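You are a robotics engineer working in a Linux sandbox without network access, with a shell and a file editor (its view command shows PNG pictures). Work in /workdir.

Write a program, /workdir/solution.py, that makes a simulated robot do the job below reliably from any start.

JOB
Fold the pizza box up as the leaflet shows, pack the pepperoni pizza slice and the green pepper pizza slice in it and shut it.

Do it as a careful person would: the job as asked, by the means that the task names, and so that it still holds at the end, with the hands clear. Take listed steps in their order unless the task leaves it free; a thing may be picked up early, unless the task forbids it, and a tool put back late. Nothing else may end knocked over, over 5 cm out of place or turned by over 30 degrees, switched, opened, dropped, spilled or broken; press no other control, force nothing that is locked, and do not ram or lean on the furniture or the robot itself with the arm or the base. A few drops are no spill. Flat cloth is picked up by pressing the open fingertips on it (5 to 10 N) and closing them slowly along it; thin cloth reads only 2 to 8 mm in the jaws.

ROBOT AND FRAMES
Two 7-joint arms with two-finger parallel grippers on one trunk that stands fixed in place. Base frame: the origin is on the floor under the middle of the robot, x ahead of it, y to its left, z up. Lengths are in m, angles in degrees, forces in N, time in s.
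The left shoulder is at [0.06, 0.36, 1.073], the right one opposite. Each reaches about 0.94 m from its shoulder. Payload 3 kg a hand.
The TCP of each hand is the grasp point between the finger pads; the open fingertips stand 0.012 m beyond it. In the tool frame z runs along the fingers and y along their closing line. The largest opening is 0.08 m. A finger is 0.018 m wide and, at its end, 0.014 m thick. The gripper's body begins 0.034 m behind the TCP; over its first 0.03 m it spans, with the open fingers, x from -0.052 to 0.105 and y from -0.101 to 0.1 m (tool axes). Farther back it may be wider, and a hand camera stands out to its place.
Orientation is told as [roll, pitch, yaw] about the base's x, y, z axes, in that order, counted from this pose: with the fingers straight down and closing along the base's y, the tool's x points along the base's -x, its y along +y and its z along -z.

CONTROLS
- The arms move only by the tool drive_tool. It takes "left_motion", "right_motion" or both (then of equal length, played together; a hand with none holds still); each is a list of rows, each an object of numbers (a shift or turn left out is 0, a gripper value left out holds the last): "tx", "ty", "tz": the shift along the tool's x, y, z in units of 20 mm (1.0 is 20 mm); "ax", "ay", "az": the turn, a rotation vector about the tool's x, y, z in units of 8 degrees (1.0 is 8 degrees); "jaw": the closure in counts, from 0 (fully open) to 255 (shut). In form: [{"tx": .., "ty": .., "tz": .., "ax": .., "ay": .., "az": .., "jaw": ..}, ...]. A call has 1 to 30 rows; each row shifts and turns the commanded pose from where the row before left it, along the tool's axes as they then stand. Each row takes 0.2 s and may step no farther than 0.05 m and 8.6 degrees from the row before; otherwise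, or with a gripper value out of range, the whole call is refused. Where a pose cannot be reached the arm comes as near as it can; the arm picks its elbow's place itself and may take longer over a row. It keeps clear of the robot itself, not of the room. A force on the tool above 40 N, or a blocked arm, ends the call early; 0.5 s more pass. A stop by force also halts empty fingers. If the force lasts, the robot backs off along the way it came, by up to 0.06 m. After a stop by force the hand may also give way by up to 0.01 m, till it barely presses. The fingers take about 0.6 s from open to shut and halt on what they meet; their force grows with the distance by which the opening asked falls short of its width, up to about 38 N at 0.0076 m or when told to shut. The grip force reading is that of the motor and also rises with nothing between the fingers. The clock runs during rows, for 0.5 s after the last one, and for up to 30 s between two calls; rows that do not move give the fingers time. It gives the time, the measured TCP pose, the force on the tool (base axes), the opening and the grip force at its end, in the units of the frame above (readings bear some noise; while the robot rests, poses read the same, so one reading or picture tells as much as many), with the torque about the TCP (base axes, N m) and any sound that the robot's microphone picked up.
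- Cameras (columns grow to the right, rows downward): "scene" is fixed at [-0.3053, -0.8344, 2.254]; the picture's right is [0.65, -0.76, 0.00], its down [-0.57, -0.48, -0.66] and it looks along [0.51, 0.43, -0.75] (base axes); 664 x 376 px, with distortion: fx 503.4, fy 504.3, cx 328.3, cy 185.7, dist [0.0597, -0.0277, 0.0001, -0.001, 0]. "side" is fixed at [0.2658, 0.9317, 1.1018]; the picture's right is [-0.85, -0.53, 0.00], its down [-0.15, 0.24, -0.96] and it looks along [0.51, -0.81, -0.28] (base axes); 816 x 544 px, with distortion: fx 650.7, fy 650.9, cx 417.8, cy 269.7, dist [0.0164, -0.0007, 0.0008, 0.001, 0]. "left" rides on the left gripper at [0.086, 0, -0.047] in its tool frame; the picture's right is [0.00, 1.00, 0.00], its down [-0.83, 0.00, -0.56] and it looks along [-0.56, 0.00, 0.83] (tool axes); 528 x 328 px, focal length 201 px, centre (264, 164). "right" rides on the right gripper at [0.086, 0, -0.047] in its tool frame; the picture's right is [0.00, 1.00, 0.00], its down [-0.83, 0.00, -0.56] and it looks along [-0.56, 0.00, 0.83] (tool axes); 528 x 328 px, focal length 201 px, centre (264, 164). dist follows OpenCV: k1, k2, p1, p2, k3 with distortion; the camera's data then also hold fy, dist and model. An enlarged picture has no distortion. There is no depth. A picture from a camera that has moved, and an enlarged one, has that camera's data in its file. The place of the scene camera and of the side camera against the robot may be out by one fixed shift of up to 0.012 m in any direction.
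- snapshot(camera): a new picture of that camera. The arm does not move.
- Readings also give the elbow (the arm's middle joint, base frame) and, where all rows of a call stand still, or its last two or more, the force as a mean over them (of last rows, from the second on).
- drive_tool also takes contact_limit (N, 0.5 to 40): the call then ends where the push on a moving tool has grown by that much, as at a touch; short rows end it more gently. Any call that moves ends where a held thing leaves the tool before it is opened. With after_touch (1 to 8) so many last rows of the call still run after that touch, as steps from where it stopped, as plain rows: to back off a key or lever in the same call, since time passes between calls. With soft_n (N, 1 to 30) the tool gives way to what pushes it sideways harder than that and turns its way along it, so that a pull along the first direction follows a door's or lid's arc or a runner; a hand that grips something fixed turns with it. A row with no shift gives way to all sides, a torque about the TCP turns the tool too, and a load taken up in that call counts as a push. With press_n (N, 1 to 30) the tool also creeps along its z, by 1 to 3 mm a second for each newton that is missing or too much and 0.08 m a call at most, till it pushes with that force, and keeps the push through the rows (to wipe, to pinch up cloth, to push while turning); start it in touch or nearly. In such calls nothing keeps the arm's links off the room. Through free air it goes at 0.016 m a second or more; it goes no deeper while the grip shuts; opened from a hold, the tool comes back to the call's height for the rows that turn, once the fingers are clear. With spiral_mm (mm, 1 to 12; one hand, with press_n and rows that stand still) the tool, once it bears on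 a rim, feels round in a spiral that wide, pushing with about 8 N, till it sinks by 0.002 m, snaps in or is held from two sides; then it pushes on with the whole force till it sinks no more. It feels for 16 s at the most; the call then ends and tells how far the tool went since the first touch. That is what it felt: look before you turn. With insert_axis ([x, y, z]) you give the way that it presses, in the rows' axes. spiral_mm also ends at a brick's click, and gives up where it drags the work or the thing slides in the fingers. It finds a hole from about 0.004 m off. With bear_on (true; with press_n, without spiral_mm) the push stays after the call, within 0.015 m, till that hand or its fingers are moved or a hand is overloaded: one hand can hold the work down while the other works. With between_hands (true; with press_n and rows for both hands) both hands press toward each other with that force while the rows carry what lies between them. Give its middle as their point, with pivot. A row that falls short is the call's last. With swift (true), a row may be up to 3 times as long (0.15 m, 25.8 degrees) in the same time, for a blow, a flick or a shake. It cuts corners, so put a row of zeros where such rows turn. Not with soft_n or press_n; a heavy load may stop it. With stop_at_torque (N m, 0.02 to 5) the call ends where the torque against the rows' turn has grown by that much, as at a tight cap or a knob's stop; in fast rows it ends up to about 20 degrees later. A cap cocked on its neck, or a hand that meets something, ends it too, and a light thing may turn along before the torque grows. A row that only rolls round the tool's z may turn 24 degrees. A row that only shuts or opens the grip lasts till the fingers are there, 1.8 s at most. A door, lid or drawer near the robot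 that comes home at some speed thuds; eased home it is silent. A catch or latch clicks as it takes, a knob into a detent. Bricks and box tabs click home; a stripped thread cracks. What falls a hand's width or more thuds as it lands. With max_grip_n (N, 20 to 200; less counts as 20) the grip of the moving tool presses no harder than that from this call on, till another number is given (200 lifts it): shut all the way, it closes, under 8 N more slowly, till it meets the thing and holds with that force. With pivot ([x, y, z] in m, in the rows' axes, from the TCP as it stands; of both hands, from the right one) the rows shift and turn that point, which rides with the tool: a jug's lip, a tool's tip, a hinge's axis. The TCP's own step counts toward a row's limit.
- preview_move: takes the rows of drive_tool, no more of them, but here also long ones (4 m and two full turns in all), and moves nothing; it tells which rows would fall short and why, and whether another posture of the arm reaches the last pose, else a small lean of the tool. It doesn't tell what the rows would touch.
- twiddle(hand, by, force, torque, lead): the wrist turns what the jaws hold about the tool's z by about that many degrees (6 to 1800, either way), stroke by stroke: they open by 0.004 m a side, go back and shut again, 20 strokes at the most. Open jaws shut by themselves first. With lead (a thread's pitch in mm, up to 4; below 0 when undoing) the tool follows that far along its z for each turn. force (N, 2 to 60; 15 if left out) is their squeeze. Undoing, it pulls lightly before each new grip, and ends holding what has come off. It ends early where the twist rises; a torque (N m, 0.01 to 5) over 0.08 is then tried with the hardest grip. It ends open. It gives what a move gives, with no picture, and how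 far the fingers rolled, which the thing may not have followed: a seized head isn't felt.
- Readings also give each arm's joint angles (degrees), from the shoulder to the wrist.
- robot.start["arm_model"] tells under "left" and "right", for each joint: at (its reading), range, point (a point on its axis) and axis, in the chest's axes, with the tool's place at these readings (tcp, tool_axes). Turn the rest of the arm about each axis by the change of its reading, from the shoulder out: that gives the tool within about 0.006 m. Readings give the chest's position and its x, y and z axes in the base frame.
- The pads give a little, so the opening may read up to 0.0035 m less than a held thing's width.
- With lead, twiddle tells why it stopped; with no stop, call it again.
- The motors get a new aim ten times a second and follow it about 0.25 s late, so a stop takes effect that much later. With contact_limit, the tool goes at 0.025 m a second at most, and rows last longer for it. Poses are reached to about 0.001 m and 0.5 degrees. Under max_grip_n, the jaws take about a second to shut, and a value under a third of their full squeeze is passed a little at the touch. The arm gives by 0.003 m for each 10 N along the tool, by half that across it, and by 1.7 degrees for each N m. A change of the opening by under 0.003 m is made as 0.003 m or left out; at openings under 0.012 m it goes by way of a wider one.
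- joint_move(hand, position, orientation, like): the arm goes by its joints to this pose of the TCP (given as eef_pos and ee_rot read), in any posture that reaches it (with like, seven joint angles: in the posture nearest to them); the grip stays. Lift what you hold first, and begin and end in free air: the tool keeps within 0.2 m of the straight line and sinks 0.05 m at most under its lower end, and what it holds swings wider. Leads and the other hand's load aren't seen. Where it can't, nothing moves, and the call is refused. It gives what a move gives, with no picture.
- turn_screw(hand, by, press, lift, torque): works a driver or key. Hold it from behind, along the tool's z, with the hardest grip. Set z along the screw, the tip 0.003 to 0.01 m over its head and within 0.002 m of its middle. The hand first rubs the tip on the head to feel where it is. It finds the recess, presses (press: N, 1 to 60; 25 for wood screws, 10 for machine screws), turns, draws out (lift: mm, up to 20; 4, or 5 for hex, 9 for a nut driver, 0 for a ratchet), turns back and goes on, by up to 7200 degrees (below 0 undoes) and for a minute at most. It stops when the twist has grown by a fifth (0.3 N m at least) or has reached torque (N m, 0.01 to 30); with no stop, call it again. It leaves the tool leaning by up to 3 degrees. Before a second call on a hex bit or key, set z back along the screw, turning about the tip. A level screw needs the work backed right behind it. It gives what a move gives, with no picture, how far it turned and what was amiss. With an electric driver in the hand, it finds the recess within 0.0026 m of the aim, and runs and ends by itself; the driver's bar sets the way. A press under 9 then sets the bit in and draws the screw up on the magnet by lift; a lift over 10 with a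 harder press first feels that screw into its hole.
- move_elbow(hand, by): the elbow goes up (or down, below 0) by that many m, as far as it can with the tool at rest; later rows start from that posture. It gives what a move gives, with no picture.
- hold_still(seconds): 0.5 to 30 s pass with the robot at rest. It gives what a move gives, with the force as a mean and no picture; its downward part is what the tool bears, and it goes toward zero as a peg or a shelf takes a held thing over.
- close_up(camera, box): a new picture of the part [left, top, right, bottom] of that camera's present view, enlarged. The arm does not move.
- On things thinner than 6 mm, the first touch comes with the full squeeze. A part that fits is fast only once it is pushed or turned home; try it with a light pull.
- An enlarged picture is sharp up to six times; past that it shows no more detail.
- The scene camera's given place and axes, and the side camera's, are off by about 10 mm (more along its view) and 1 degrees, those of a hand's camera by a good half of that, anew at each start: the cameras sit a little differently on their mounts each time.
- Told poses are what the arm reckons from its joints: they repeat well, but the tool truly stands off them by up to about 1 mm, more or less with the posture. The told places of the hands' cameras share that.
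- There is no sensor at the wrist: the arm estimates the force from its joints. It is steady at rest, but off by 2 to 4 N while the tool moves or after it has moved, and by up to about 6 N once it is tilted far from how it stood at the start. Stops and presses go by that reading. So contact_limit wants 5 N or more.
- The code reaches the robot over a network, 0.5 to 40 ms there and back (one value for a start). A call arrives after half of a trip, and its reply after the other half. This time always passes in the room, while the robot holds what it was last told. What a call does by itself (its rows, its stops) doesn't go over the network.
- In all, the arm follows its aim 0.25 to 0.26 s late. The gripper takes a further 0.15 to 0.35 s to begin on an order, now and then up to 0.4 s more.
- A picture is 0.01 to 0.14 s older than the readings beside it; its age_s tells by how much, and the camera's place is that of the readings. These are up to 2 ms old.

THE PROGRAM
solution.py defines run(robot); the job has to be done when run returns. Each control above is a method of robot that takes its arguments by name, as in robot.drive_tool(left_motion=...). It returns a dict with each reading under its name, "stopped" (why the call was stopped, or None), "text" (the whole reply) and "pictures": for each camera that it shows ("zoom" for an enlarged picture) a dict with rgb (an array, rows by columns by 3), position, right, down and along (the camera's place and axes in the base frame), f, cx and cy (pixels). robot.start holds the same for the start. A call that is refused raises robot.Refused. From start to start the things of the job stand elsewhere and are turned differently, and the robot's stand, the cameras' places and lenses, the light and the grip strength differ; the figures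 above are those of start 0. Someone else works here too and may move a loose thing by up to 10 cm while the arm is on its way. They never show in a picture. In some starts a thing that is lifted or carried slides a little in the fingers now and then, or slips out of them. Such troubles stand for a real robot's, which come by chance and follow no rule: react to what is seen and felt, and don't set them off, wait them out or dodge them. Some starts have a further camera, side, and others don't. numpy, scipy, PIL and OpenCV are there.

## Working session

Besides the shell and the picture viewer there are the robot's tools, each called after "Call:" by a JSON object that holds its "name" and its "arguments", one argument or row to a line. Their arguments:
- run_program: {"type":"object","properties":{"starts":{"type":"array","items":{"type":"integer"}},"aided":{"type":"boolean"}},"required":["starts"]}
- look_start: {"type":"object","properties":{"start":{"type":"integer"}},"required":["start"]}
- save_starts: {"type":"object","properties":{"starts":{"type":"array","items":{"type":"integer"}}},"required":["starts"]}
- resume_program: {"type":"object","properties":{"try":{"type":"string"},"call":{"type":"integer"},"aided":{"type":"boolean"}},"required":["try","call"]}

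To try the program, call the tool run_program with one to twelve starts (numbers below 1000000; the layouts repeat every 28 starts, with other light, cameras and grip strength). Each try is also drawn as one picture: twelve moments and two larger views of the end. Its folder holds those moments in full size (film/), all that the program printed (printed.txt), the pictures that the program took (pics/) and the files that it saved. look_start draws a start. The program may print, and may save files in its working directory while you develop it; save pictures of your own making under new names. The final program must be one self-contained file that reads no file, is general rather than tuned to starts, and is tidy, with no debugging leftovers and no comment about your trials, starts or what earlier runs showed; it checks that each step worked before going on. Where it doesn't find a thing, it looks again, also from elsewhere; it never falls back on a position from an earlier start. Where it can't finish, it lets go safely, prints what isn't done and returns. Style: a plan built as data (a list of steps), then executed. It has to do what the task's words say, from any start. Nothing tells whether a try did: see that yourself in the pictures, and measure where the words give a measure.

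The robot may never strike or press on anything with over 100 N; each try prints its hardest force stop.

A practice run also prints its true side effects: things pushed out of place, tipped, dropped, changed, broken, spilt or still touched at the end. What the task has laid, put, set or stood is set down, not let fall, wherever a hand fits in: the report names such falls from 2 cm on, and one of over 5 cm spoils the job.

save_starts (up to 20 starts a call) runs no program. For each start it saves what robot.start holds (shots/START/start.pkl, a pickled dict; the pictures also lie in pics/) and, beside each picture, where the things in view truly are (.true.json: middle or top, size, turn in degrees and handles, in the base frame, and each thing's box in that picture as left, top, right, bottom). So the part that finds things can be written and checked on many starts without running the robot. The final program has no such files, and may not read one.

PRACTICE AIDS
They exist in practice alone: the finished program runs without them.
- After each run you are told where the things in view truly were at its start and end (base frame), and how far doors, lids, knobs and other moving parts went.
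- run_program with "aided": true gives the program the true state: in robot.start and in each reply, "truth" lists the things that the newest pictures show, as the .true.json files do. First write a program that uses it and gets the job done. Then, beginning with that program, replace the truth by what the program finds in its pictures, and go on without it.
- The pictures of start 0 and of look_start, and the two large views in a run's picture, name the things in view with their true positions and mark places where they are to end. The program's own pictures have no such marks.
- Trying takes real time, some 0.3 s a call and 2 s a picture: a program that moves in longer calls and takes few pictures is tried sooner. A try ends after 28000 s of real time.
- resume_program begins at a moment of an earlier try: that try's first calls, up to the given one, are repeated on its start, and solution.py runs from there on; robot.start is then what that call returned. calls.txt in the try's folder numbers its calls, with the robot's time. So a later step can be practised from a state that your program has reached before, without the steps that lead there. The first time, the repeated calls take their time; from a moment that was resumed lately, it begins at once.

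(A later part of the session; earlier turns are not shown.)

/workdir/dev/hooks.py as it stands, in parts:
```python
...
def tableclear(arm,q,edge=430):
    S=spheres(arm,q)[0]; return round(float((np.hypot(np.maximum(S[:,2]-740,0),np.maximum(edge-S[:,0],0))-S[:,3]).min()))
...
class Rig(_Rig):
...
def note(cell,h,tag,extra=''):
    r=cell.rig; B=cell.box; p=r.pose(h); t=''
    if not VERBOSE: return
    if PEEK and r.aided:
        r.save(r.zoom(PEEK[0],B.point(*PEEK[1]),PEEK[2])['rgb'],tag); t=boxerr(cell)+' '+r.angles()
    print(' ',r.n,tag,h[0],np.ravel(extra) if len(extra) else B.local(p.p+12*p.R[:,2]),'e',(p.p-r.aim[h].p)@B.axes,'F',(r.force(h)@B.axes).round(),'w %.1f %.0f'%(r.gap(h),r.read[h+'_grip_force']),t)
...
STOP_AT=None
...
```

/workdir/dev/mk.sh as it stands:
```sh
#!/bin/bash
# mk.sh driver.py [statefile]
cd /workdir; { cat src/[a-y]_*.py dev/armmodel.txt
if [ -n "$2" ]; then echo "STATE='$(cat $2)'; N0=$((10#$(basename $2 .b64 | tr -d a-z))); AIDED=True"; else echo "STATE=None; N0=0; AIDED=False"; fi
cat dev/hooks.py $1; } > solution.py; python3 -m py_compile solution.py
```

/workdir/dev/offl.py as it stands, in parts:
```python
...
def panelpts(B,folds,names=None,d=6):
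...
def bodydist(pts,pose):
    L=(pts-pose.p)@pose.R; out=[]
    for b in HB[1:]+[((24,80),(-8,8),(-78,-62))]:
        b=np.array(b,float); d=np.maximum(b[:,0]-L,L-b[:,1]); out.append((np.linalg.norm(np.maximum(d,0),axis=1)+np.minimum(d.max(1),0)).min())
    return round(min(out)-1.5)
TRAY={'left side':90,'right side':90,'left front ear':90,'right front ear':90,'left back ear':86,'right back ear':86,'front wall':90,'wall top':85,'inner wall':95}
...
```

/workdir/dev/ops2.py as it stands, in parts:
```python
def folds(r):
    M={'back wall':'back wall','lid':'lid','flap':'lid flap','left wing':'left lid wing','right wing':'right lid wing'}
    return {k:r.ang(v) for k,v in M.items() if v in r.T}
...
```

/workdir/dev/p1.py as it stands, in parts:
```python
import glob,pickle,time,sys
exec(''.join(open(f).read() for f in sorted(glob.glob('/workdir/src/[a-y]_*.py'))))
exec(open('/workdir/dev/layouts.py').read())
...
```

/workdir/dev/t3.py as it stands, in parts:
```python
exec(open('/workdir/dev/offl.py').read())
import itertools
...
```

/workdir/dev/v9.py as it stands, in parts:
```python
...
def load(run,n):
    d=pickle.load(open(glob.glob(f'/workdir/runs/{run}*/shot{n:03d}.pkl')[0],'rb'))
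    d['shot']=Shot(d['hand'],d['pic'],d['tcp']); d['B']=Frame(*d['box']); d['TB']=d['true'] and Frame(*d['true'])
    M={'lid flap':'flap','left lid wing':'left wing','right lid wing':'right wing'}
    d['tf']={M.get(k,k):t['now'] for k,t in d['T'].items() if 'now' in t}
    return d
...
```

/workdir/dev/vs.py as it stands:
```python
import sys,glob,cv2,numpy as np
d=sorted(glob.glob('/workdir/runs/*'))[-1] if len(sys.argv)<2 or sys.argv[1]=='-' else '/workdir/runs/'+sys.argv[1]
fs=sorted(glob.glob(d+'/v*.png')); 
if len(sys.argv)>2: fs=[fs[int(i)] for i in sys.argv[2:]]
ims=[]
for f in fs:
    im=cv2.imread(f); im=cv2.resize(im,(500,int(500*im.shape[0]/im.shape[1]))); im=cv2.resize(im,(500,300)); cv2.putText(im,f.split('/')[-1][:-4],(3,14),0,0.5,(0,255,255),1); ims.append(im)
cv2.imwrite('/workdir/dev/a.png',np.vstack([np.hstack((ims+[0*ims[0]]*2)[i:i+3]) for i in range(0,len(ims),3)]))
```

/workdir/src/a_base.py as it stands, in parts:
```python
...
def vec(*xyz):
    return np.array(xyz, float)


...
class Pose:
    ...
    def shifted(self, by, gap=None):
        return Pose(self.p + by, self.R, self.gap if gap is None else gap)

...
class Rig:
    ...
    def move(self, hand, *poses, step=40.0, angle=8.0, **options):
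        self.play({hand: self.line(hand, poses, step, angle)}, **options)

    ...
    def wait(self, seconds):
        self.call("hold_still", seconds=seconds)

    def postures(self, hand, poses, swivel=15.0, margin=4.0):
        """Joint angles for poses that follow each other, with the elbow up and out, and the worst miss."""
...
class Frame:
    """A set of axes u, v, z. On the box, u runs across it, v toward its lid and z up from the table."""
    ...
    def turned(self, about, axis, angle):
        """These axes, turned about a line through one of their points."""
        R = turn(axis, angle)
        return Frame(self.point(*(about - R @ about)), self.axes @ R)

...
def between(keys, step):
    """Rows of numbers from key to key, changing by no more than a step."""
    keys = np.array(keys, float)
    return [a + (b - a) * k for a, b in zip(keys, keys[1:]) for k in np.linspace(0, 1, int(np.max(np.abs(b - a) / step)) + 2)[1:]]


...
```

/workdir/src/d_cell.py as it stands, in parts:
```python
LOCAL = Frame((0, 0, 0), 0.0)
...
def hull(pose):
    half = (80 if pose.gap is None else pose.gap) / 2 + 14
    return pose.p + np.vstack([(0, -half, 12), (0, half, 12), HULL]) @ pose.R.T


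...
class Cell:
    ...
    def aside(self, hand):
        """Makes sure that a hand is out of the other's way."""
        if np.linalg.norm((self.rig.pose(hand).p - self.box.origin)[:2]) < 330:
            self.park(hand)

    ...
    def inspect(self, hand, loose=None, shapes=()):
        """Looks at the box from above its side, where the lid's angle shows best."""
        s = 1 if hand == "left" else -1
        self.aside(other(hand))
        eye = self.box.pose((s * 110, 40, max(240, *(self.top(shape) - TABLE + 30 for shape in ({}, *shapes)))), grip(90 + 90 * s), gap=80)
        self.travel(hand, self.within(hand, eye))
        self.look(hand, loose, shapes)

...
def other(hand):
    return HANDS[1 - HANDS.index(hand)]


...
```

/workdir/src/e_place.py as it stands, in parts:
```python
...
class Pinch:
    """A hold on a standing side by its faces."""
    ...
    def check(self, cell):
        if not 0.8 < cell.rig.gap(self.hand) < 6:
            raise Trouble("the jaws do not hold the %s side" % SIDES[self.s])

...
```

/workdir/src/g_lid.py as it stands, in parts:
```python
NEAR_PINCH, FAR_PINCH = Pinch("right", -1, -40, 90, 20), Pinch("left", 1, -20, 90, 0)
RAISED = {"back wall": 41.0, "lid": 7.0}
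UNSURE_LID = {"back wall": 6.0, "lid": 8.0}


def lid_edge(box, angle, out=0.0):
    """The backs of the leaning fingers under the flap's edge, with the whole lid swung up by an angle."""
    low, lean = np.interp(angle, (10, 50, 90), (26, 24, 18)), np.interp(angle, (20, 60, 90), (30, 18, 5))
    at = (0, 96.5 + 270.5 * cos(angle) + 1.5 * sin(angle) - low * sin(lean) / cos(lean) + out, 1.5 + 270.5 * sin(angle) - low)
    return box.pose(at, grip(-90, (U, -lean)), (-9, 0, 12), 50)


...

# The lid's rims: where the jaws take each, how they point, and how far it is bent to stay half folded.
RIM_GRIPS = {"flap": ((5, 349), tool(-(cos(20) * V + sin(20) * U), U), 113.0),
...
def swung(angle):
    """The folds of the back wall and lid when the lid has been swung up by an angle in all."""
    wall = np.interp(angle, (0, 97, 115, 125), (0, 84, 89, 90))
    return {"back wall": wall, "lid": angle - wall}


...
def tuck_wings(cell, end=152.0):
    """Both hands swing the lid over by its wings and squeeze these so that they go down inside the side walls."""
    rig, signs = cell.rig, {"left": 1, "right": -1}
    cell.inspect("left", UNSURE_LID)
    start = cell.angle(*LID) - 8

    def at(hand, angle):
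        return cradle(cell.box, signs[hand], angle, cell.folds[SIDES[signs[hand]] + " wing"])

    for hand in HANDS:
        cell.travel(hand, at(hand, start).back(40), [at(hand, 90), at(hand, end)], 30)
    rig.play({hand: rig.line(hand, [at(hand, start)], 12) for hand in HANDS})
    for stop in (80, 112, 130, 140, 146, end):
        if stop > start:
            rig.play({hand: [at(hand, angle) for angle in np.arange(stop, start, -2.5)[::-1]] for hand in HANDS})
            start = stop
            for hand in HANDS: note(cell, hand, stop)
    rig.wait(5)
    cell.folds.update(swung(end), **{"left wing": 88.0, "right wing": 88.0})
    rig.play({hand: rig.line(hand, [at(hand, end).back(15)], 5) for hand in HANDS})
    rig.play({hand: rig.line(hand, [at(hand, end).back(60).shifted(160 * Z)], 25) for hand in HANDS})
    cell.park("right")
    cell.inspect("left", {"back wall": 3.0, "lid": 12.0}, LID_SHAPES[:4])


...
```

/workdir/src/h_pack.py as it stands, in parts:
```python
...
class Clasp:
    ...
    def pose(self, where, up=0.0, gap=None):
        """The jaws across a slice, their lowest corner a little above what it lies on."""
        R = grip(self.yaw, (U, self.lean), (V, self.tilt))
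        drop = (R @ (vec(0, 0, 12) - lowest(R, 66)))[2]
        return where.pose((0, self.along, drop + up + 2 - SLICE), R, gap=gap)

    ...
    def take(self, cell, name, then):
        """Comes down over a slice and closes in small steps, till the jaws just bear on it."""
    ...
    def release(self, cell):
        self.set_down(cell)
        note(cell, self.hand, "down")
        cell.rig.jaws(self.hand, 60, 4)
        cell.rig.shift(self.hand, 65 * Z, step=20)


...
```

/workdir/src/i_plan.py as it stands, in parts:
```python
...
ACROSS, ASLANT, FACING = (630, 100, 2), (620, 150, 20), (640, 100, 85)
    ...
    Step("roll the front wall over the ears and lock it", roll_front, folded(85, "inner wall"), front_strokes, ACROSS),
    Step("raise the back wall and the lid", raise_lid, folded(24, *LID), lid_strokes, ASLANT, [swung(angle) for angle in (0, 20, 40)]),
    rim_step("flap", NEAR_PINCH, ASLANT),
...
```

View /workdir/dev/a.png

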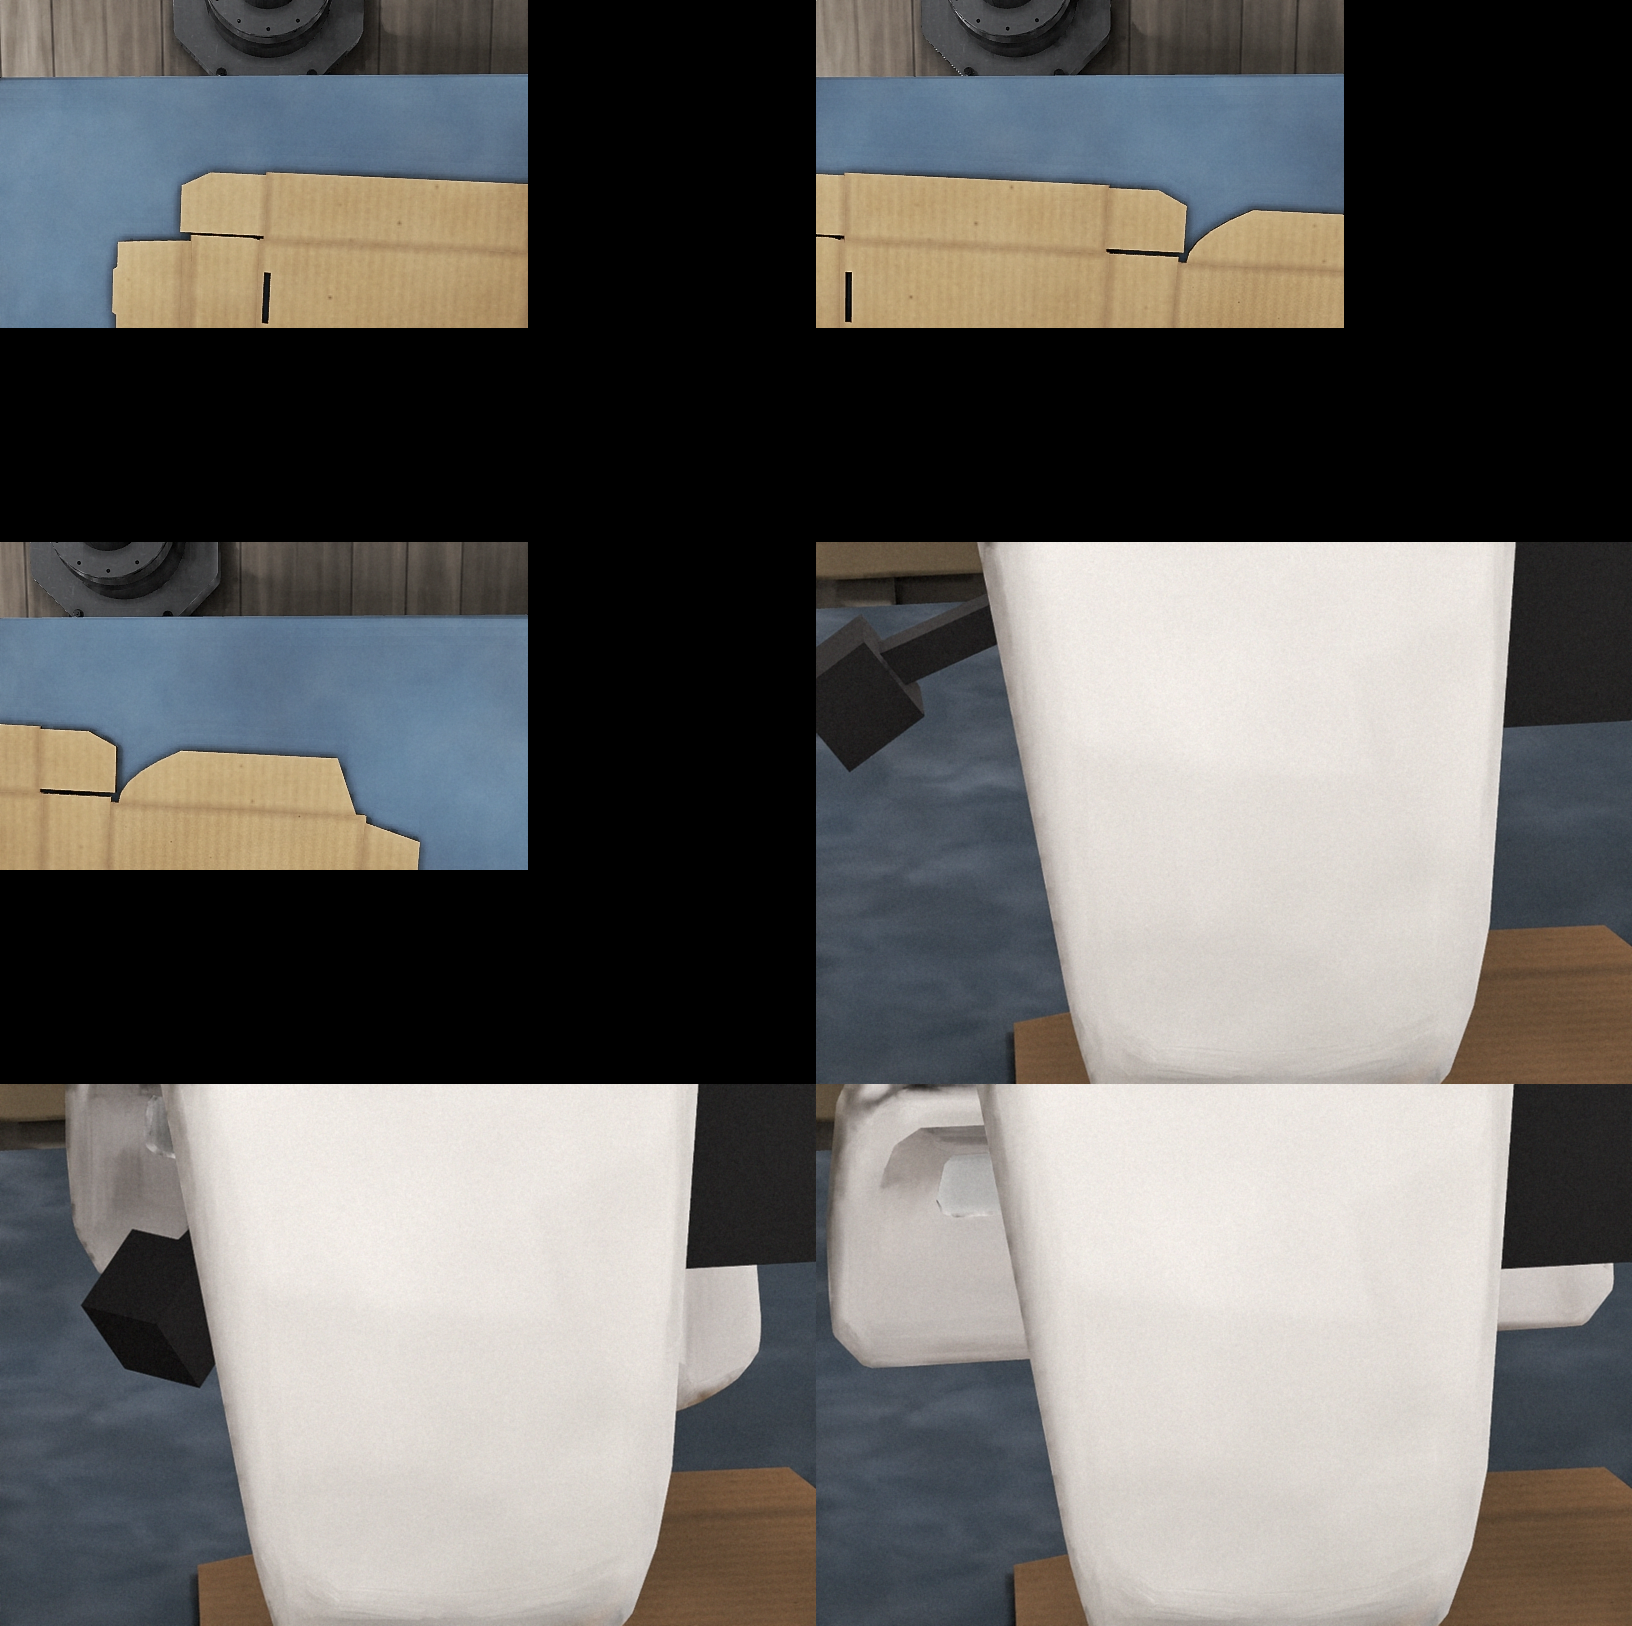

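```bash
cd /workdir && python3 -c "
from PIL import Image
import cv2,numpy as np
im=cv2.imread('runs/003_start1/pics/001_zoom.png')
src=np.float32([[175,153],[398,25],[497,202],[313,367]]);dst=np.float32([[0,0],[1000,0],[1000,720],[0,720]])
cv2.imwrite('dev/a.png',cv2.warpPerspective(im,cv2.getPerspectiveTransform(src,dst),(1000,720),flags=cv2.INTER_CUBIC))
"
```

```text
(no output)
```

View /workdir/dev/a.png

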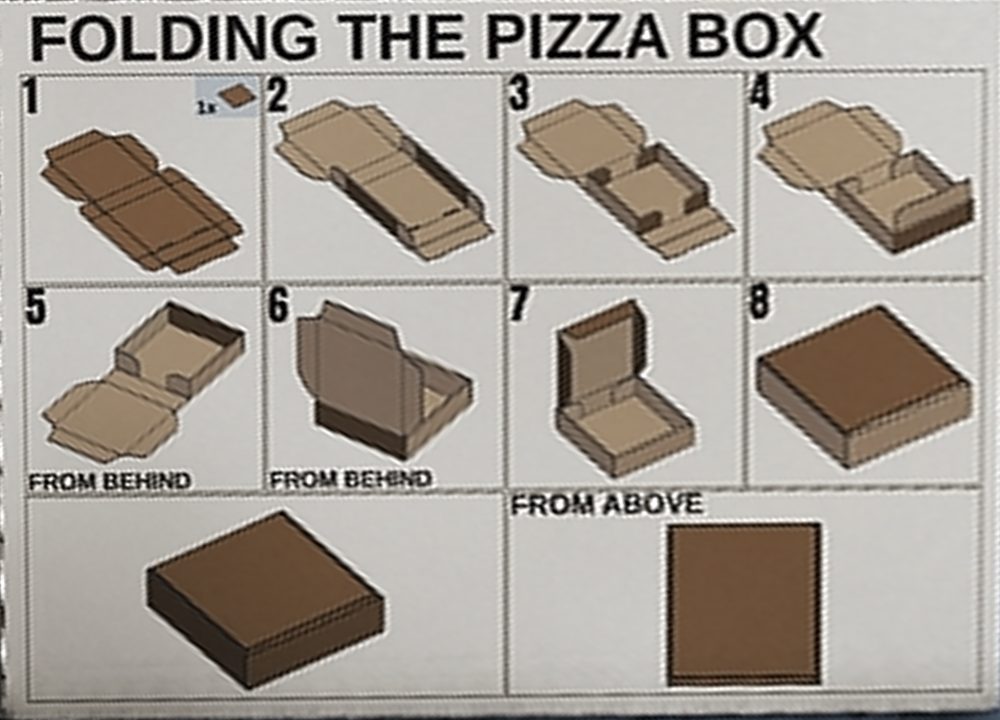

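```bash
cd /workdir && cat dev/offl.py; cat dev/p3.py | head -40
```

```text
import os; os.makedirs('/tmp/o',exist_ok=True); os.chdir('/tmp/o')
exec(open('/workdir/src/a_base.py').read()+open('/workdir/src/b_box.py').read()+open('/workdir/dev/armmodel.txt').read()+open('/workdir/dev/hooks.py').read())
print=_print
d=pickle.load(open('/workdir/shots/1/start.pkl','rb'))
class _R: start=d
rig=Rig(_R)
def clear2(pl,pr,ql=None,qr=None,sw=15):
    rig.read=dict(d); m=[]
    for h,p,q in(('left',pl,ql),('right',pr,qr)):
        if q is None: q,e=rig.arms[h].posture(p,sw); m.append(round(e,1))
        rig.read[h+'_joint angles']=q; rig.read[h+'_grip_width']=(p.gap or 20)/1000
    return clearance(rig),m
def panelpts(B,folds,names=None,d=6):
    out=[]
    for n,(par,c,w,o) in PANELS.items():
        if names and n not in names: continue
        o=np.array(o,float); P=panel(B,n,folds)
        pts=np.vstack([_seg(a,b,int(np.linalg.norm(a-b)/d)+2) for a,b in zip(o,np.roll(o,-1,0))])
        g=np.stack(np.meshgrid(np.arange(o[:,0].min(),o[:,0].max(),12),np.arange(o[:,1].min(),o[:,1].max(),12)),-1).reshape(-1,2)
        g=g[[cv2.pointPolygonTest(o.astype(np.float32),tuple(map(float,p)),False)>0 for p in g]].reshape(-1,2)
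        pts=np.vstack([pts,g]); out.append(P.origin+np.c_[pts,np.full(len(pts),1.5)]@P.axes.T)
    return np.vstack(out)
def bodydist(pts,pose):
    L=(pts-pose.p)@pose.R; out=[]
    for b in HB[1:]+[((24,80),(-8,8),(-78,-62))]:
        b=np.array(b,float); d=np.maximum(b[:,0]-L,L-b[:,1]); out.append((np.linalg.norm(np.maximum(d,0),axis=1)+np.minimum(d.max(1),0)).min())
    return round(min(out)-1.5)
TRAY={'left side':90,'right side':90,'left front ear':90,'right front ear':90,'left back ear':86,'right back ear':86,'front wall':90,'wall top':85,'inner wall':95}
def trace(h,poses,sw=15):
    q=None; Q=[]; M=[]
    for p in reversed(poses):
        q,m=rig.arms[h].posture(p,sw,q); Q.append(q); M.append(m)
    Q=np.array(Q[::-1]); rg=rig.arms[h].range
    return Q,round(max(M),1),round(float(np.minimum(Q-rg[:,0],rg[:,1]-Q).min())),round(float(Q[:,5].min()))
import sys; args=sys.argv[1:]; sys.argv=sys.argv[:1]; __name__='x'
exec(open('/workdir/dev/p1.py').read())
c=mkcell(0); c.folds={k:v for d in AFTER.values() for k,v in d.items()}; c.folds.update({'back wall':33,'lid':3})
print(c.rig.arms['right'].range.T)
for name,hand in (('left wing','right'),('right wing','left')):
  for B in ((630,110,80),(612,150,76),(550,205,81),(550,205,95),(550,205,65),(600,150,90),(660,50,82)):
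    b=Frame((*B[:2],740),B[2]); at=lambda a:rim_pose(b,c.folds,name,a)
    P=[at(0).back(60),at(0),at(50),at(100),at(58).back(60)]
    for sw in(15,):
        Q,m=c.rig.postures(hand,P,sw); print(name,B,sw,'%.1f'%m,Q[0],Q[2],Q[3])
```

```bash
cd /workdir && cat > dev/p4.py <<'E'
import os; os.makedirs('/tmp/o',exist_ok=True); os.chdir('/tmp/o')
import glob
exec(''.join(open(f).read() for f in sorted(glob.glob('/workdir/src/[a-y]_*.py')))+open('/workdir/dev/armmodel.txt').read()+'STATE=None;N0=0;AIDED=False\n'+open('/workdir/dev/hooks.py').read())
print=_print
d=pickle.load(open('/workdir/shots/1/start.pkl','rb'))
class _R: start=d
rig=Rig(_R)
src=open('/workdir/dev/offl.py').read()
exec(src[src.index('def clear2'):])
E
cat > dev/p5.py <<'E'
exec(open('/workdir/dev/p4.py').read())
print(rig.arms['left'].range.T)
for B in ((630,100,2),(620,150,20),(600,220,10),(660,60,-10)):
  b=Frame((*B[:2],740),B[2])
  for yaw,v,lean in ((90,0,10),(90,-40,20),(-90,-40,15),(-90,-30,15),(90,30,10)):
    P=Pinch('left',-1,v,yaw,lean)
    poses=[P.pose(b.turned(vec(0,96.5,1.5),U,-a)) for a in range(0,91,15)]
    for sw in (15,):
        Q,m=rig.postures('left',poses,sw); Q=np.array(Q); rg=rig.arms['left'].range
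        print(B,yaw,v,lean,'%.1f'%m,round(float(np.minimum(Q-rg[:,0],rg[:,1]-Q).min())),Q[0].round(),Q[-1].round(),min(tableclear(rig.arms['left'],q) for q in Q),bodydist(panelpts(b,TRAY),poses[0]),round(hull(poses[-1])[2:,2].min()-740))
E
python3 dev/p5.py
```

```text
[[-164.  -99. -164.    6. -164.  -33. -209.]
 [ 164.   99.  164.  174.  164.  179.  119.]]
(630, 100, 2) 90 0 10 0.0 4 [ 60.  36. -28. 122.  15.  33. 115.] [-30.  35.  22. 129.  74.  72.  21.] 82 18 55
(630, 100, 2) 90 -40 20 0.0 4 [ 79.  49. -44. 111.  24.  48. 115.] [-33.  24.  29. 134.  72.  64.  29.] 136 12 107
(630, 100, 2) -90 -40 15 0.0 38 [ 12.  38.  23. 112. -38.  47. -26.] [ -34.   27.   28.  133.   72.   68. -153.] 136 15 49
(630, 100, 2) -90 -30 15 0.0 38 [ 11.  38.  24. 114. -38.  47. -27.] [ -36.   29.   30.  132.   71.   66. -154.] 126 15 39
(630, 100, 2) 90 30 10 0.0 4 [ 55.  33. -26. 126.  11.  30. 115.] [-30.  40.  22. 127.  73.  70.  19.] 52 16 25
(620, 150, 20) 90 0 10 0.0 4 [ 76.  43. -45. 122.  38.  41. 115.] [-39.  28.  28. 145.  93.  67.   9.] 82 18 55
(620, 150, 20) 90 -40 20 0.0 4 [ 88.  65. -61. 106.  49.  64. 115.] [-45.  14.  39. 150.  94.  58.  19.] 136 12 107
(620, 150, 20) -90 -40 15 0.0 25 [  9.  38.  23. 112. -32.  49. -15.] [ -45.   18.   37.  149.   94.   63. -164.] 136 15 49
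(620, 150, 20) -90 -30 15 0.0 26 [  8.  38.  24. 114. -33.  48. -15.] [ -44.   20.   36.  148.   93.   62. -165.] 126 15 39
(620, 150, 20) 90 30 10 0.0 4 [ 72.  39. -43. 127.  34.  37. 115.] [-32.  33.  21. 142.  94.  68.   6.] 52 16 25
(600, 220, 10) 90 0 10 0.0 4 [ 54.  28. -29. 136.  13.  25. 115.] [-50.  32.  26. 137.  67.  72.  18.] 82 18 55
(600, 220, 10) 90 -40 20 0.0 4 [ 76.  41. -46. 126.  23.  40. 115.] [-57.  20.  37. 142.  66.  65.  26.] 136 12 107
(600, 220, 10) -90 -40 15 0.0 27 [ -3.  31.  27. 127. -42.  41. -22.] [ -55.   22.   33.  141.   67.   70. -156.] 136 15 49
(600, 220, 10) -90 -30 15 0.0 27 [ -5.  31.  28. 128. -43.  41. -22.] [ -54.   24.   32.  141.   67.   69. -157.] 126 15 39
(600, 220, 10) 90 30 10 0.0 4 [ 49.  26. -28. 140.   9.  23. 115.] [-47.  37.  23. 134.  67.  71.  16.] 52 16 25
(660, 60, -10) 90 0 10 0.0 4 [ 45.  36. -14. 115.  -2.  33. 115.] [-24.  44.  21. 110.  62.  77.  31.] 82 18 55
(660, 60, -10) 90 -40 20 0.0 4 [ 68.  45. -33. 107.   8.  44. 115.] [-25.  34.  25. 116.  59.  70.  37.] 136 12 107
(660, 60, -10) -90 -40 15 0.0 49 [ 15.  41.  22. 107. -40.  48. -37.] [ -26.   37.   25.  115.   60.   74. -145.] 136 15 49
(660, 60, -10) -90 -30 15 0.0 49 [ 13.  40.  22. 108. -40.  47. -37.] [ -25.   38.   24.  114.   60.   74. -145.] 126 15 39
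(660, 60, -10) 90 30 10 0.0 4 [ 39.  35. -11. 118.  -6.  32. 115.] [-22.  48.  19. 108.  62.  77.  29.] 52 16 25
```

```bash
cd /workdir && cp -r src /tmp/src_bak3 && python3 - <<'E'
s=open('src/g_lid.py').read()
a=s.index('def lid_edge'); b=s.index("# The lid's rims")
new='''class Tipper(Pinch):
    """A pinch that stands the tray on its back end, so that the table bends the back wall's crease and spares the lid's."""

    def tipped(self, box, angle):
        return self.pose(box.turned(vec(0, 96.5, 1.5), U, -angle))

    def stroke(self):
        return self.hand, [self.tipped(LOCAL, angle) for angle in (0, 45, 90)]

    def tip(self, cell, end):
        start = np.degrees(Rotation.from_matrix(cell.rig.aim[self.hand].R @ self.pose(cell.box).R.T).magnitude())
        cell.rig.move(self.hand, *(self.tipped(cell.box, angle) for angle, in between([(start,), (end,)], 3)))

    def set_down(self, cell):
        self.tip(cell, 0)
        super().set_down(cell)


TIPPER = Tipper("left", -1, -32, -90, 15)


def lid_strokes(cell):
    return [TIPPER.stroke()]


def raise_lid(cell):
    """Creases the back wall by tipping the tray over it. When the tray comes down again, the wall lifts the lid."""
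    hand = TIPPER.hand
    cell.aside(other(hand))
    TIPPER.take(cell, [cell.box.turned(vec(0, 96.5, 1.5), U, -angle) for angle in (45, 90)])
    for angle in (15, 30, 45, 60, 75, 90):
        TIPPER.tip(cell, angle)
        note(cell, hand, angle)
    cell.rig.wait(10)
    note(cell, hand, "held")
    TIPPER.check(cell)
    cell.folds.update(RAISED)
    TIPPER.release(cell)
    note(cell, hand, "free")
    cell.inspect(hand, UNSURE_LID, [swung(8)])


'''
s=s[:a]+new+s[b:]
s=s.replace('RAISED = {"back wall": 41.0, "lid": 7.0}\nUNSURE_LID = {"back wall": 6.0, "lid": 8.0}','RAISED = {"back wall": 38.0, "lid": -6.0}\nUNSURE_LID = {"back wall": 10.0, "lid": 4.0}')
open('src/g_lid.py','w').write(s)
s=open('src/i_plan.py').read()
s=s.replace('lid_strokes, ASLANT,','lid_strokes, ACROSS,')
open('src/i_plan.py','w').write(s)
E
cat > dev/e39.py <<'E'
VERBOSE=1; PEEK=('scene',(0,100,80),260); STOP_AT='flap'
E
dev/mk.sh dev/e39.py runs/070_start1/state243.b64
```

```text
(no output)
```

Call:
{"name": "resume_program", "arguments": {
  "try": "070_start1",
  "call": 243,
  "aided": true
}}

```text
start 1: the program ran to its end; ended at 567 s after 32 calls; force stops 0; side effects: none; picture: runs/079_start1/film.png
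truly, at the start (base frame, m): pizza box middle [0.642, 0.087, 0.741], turned -3.0 degrees; pepperoni pizza slice middle [0.618, -0.292, 0.761], turned -115.0 degrees; pizza box inside top [0.642, 0.088, 0.743], turned -3.0 degrees; green pepper pizza slice middle [0.759, -0.367, 0.761], turned -120.0 degrees; pizza box left back ear middle [0.532, 0.212, 0.741], turned to 0.0 degrees (shut 90.0, open 0.0); pizza box back wall middle [0.648, 0.207, 0.741], turned to -0.0 degrees (shut 90.0, open 0.0); pizza box left side middle [0.526, 0.092, 0.741], turned to 0.0 degrees (shut 90.0, open 0.0); pizza box left lid wing middle [0.548, 0.331, 0.741], turned to 0.0 degrees (shut 90.0, open 0.0); pizza box lid middle [0.653, 0.323, 0.741], turned to 0.0 degrees (shut 90.0, open 0.0); pizza box right back ear middle [0.763, 0.201, 0.741], turned to 0.0 degrees (shut 90.0, open 0.0); pizza box right side middle [0.757, 0.081, 0.741], turned to 0.0 degrees (shut 90.0, open 0.0); pizza box left front ear middle [0.521, -0.03, 0.741], turned to -0.0 degrees (shut 90.0, open 0.0); serving board middle [0.688, -0.329, 0.746], turned -118.0 degrees; pizza box front wall middle [0.636, -0.034, 0.741], turned to -0.0 degrees (shut 90.0, open 0.0); pizza box wall top middle [0.635, -0.061, 0.741], turned to -0.0 degrees (shut 90.0, open 0.0); pizza box right lid wing middle [0.759, 0.321, 0.741], turned to 0.0 degrees (shut 90.0, open 0.0)
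truly, at the end (base frame, m): pizza box middle [0.642, 0.096, 0.741], turned -2.0 degrees; pepperoni pizza slice middle [0.618, -0.292, 0.761], turned -115.0 degrees; pizza box inside top [0.642, 0.098, 0.743], turned -2.0 degrees; green pepper pizza slice middle [0.759, -0.367, 0.761], turned -120.0 degrees; pizza box right side middle [0.734, 0.093, 0.766], turned to 88.7 degrees (shut 90.0, open 0.0); pizza box right back ear middle [0.711, 0.19, 0.766], turned to 83.5 degrees (shut 90.0, open 0.0); pizza box right lid wing middle [0.756, 0.313, 0.811], turned to 0.4 degrees (shut 90.0, open 0.0); pizza box wall top middle [0.638, 0.003, 0.79], turned to 79.6 degrees (shut 90.0, open 0.0); pizza box back wall middle [0.646, 0.214, 0.754], turned to 30.1 degrees (shut 90.0, open 0.0); pizza box inner wall middle [0.638, 0.007, 0.767], turned to 99.4 degrees (shut 90.0, open 0.0); pizza box lid middle [0.65, 0.315, 0.809], turned to -1.7 degrees (shut 90.0, open 0.0); pizza box front wall middle [0.638, -0.001, 0.766], turned to 89.5 degrees (shut 90.0, open 0.0); box leaflet middle [0.976, 0.227, 0.873], turned -82.0 degrees; pizza box left back ear middle [0.58, 0.195, 0.766], turned to 83.2 degrees (shut 90.0, open 0.0); pizza box left side middle [0.55, 0.1, 0.766], turned to 89.1 degrees (shut 90.0, open 0.0); pizza box lid flap middle [0.654, 0.412, 0.862], turned to 0.0 degrees (shut 90.0, open 0.0)
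truly, parts that move: pizza box left back ear turns from 90 (shut) to 0 (open) degrees: 0 at the start, 0 to 88.9 on the way, 83.2 at the end; pizza box back wall turns from 90 (shut) to 0 (open) degrees: -0 at the start, -0.2 to 82.3 on the way, 30.1 at the end; pizza box left side turns from 90 (shut) to 0 (open) degrees: 0 at the start, 0 to 89.5 on the way, 89.1 at the end; pizza box left lid wing turns from 90 (shut) to 0 (open) degrees: 0 at the start, 0 to 0.1 on the way, 0.1 at the end; pizza box lid turns from 90 (shut) to 0 (open) degrees: 0 at the start, -1.7 to 10.1 on the way, -1.7 at the end; pizza box right back ear turns from 90 (shut) to 0 (open) degrees: 0 at the start, 0 to 88.9 on the way, 83.5 at the end; pizza box right side turns from 90 (shut) to 0 (open) degrees: 0 at the start, 0 to 88.7 on the way, 88.7 at the end; pizza box left front ear turns from 90 (shut) to 0 (open) degrees: -0 at the start, -0 to 89.6 on the way, 89.6 at the end
```

```bash
cd /workdir && cut -c1-200 runs/079_start1/log.txt; python3 dev/vs.py
```

```text
STATE 243 raise the back wall and the lid
LOOK 248 l [640.  93.  -3.] moved 2.4 err [-0.5  0.1  0.2] [131   0]  | 
  253 15 l [-91.7 -21.   60.8] e [-0.2 -0.2  0.9] F [-0. -2. -1.] w 2.7 21 err [-0.7 -4.5  0.3] bwall=9 lid=4
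  255 30 l [-91.5  -1.1  89.3] e [-0.1  0.5  1. ] F [ 1. -1.  0.] w 2.7 21 err [ -0.6 -16.5   0.5] bwall=16 lid=10
  257 45 l [-91.6  23.9 112. ] e [-0.2 -0.2  1.3] F [-1. -2.  0.] w 2.7 22 err [ -0.2 -32.9   0.8] bwall=28 lid=10
  259 60 l [-91.2  55.  127.1] e [0.4 0.2 1.3] F [ 0. -2. -0.] w 2.7 21 err [  0.4 -52.9   1.3] bwall=46 lid=6
  261 75 l [-91.1  87.3 133.5] e [ 0.5 -1.1  1.1] F [ 0. -3.  2.] w 2.7 21 err [  0.8 -74.5   1.1] bwall=66
  263 90 l [-91.1 122.1 134.9] e [ 0.4 -0.4  4.9] F [ 0. -3. 14.] w 2.7 21 err [  1.7 -99.    1.4] bwall=82
  265 held l [-91.2 122.4 134.8] e [ 0.3 -0.1  4.8] F [ 0. -2. 14.] w 2.7 21 err [  2.4 -98.9   1.7] bwall=82
  271 free l [-91.8 -31.3 118.5] e [-0.3  0.7  1. ] F [ 1. -1. -2.] w 29.6 0 err [-1.  -3.9 -0.5] bwall=30 lid=-2
MERIT [206 206]
LOOK 275 l [642.  97.  -2.] moved 5.6 err [0.8 0.2 0.1] [214   4] bwall=31 lid=-3 | bwall=30 lid=-2
STATE 275 bend the lid's flap
ENOUGH
```

View /workdir/dev/a.png

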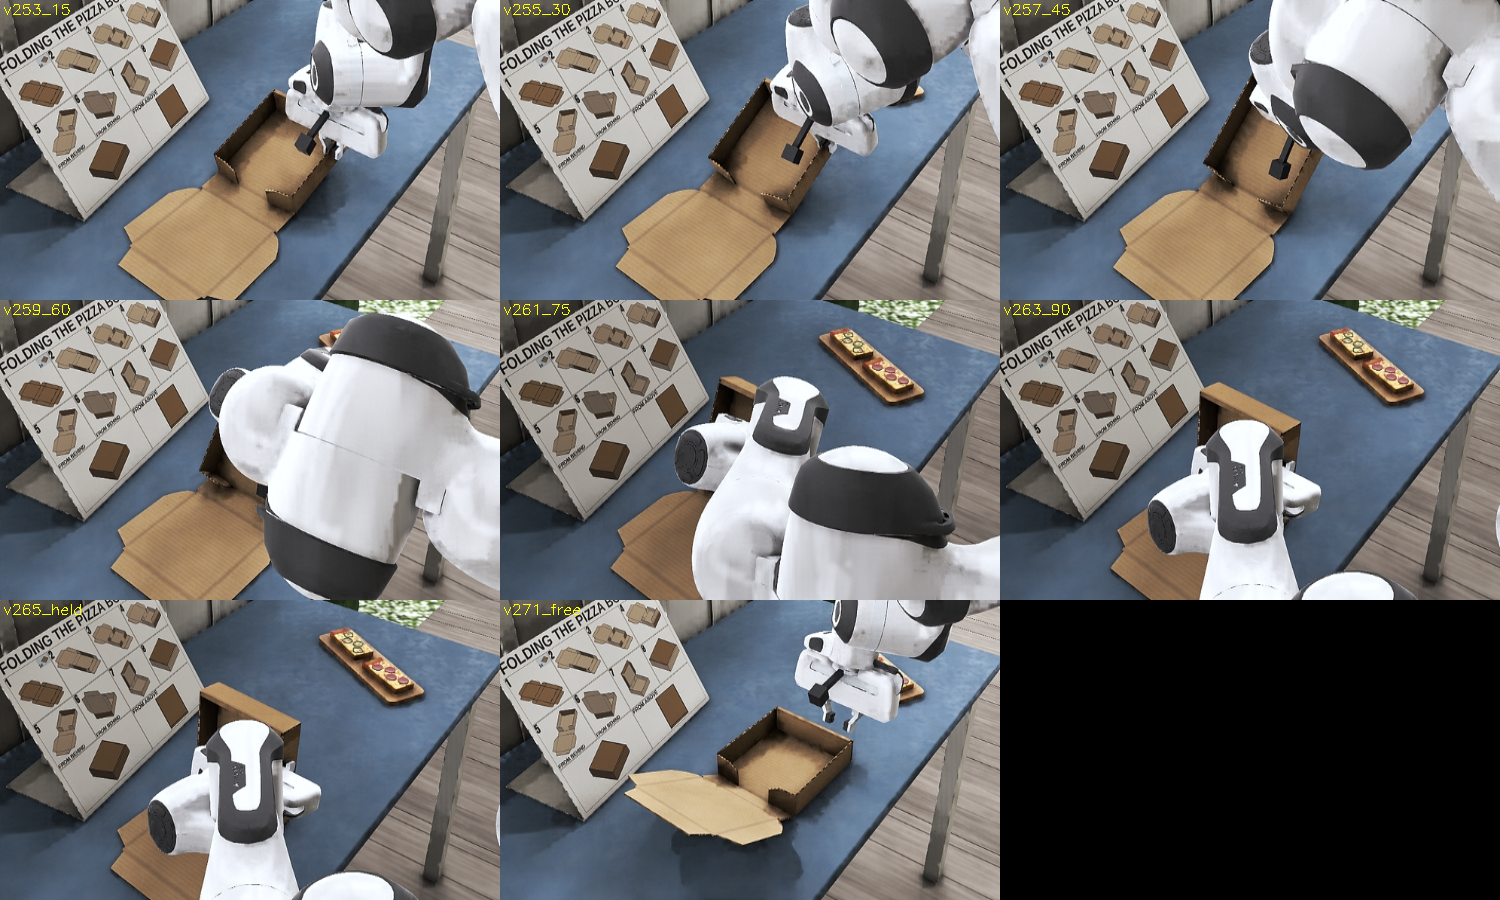

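```bash
cd /workdir && for d in runs/0[4-7]*; do echo -n "$d: "; grep -ohE "w [0-9.]+ [0-9]+" $d/log.txt 2>/dev/null | awk '$2>1.5 && $2<11 && $3>5{printf "%s/%s ",$2,$3}' | cut -c1-100; echo; done | grep / | grep -v ': $' | tail -30; grep -c . runs/070_start1/printed.txt; head -c 1500 runs/071_start3/printed.txt
```

```text
runs/040_start1: 9.7/12 10.5/21 10.5/20 9.4/20 
runs/048_start1: 2.7/20 2.7/21 
runs/050_start1: 2.7/21 2.7/21 
runs/052_start1: 2.7/20 2.7/21 2.7/21 2.7/21 2.7/21 2.7/20 2.7/21 2.7/21 2.7/21 2.7/21 
runs/053_start1: 2.7/20 2.7/21 2.7/20 2.7/21 2.7/20 2.7/21 2.7/21 
runs/054_start1: 2.7/20 2.7/21 2.7/20 3.1/21 2.7/20 3.9/21 3.1/21 4.7/20 2.7/20 
runs/055_start1: 2.7/21 2.7/21 2.7/21 2.7/21 2.7/20 2.7/21 2.7/20 2.7/20 2.7/20 2.7/21 2.7/20 2.7/21 2.7/20 2.7/21 2.
runs/068_start1: 9.4/21 9.7/21 
runs/069_start1: 2.7/21 2.7/21 2.7/22 2.7/21 2.7/21 2.7/21 
runs/079_start1: 2.7/21 2.7/21 2.7/22 2.7/21 2.7/21 2.7/21 2.7/21 
0
```

```bash
cd /workdir && python3 - <<'E'
s=open('src/g_lid.py').read()
s=s.replace('''        return self.pose(box.turned(vec(0, 96.5, 1.5), U, -angle))
''','''        on_end, upright = (self.pose(box.turned(vec(0, 96.5, 1.5), U, -each)) for each in (angle, min(angle, 80)))
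        return on_end.shifted(Z * (upright.p - on_end.p))
''')
s=s.replace("for angle in (0, 45, 90)]","for angle in (0, 50, TIP)]")
s=s.replace("for angle in (45, 90)])","for angle in (50, TIP)])")
s=s.replace("for angle in (15, 30, 45, 60, 75, 90):","for angle in (45, TIP):")
s=s.replace('RAISED = {"back wall": 38.0, "lid": -6.0}\nUNSURE_LID = {"back wall": 10.0, "lid": 4.0}','TIP = 98.0\nRAISED = {"back wall": 35.0, "lid": -2.0}\nUNSURE_LID = {"back wall": 8.0, "lid": 3.0}')
s=s.replace("for stop in (80, 112, 130, 140, 146, end):","for stop in (80, 135, end):")
open('src/g_lid.py','w').write(s)
E
cat > dev/e40.py <<'E'
_begin=begin
def begin(cell,step):
    global VERBOSE,PEEK
    _begin(cell,step)
    on=any(k in step.words for k in('raise','swing','shut'))
    VERBOSE=1 if on else 0; PEEK=('scene',(0,60,80),240) if on else None
E
dev/mk.sh dev/e40.py
```

```text
(no output)
```

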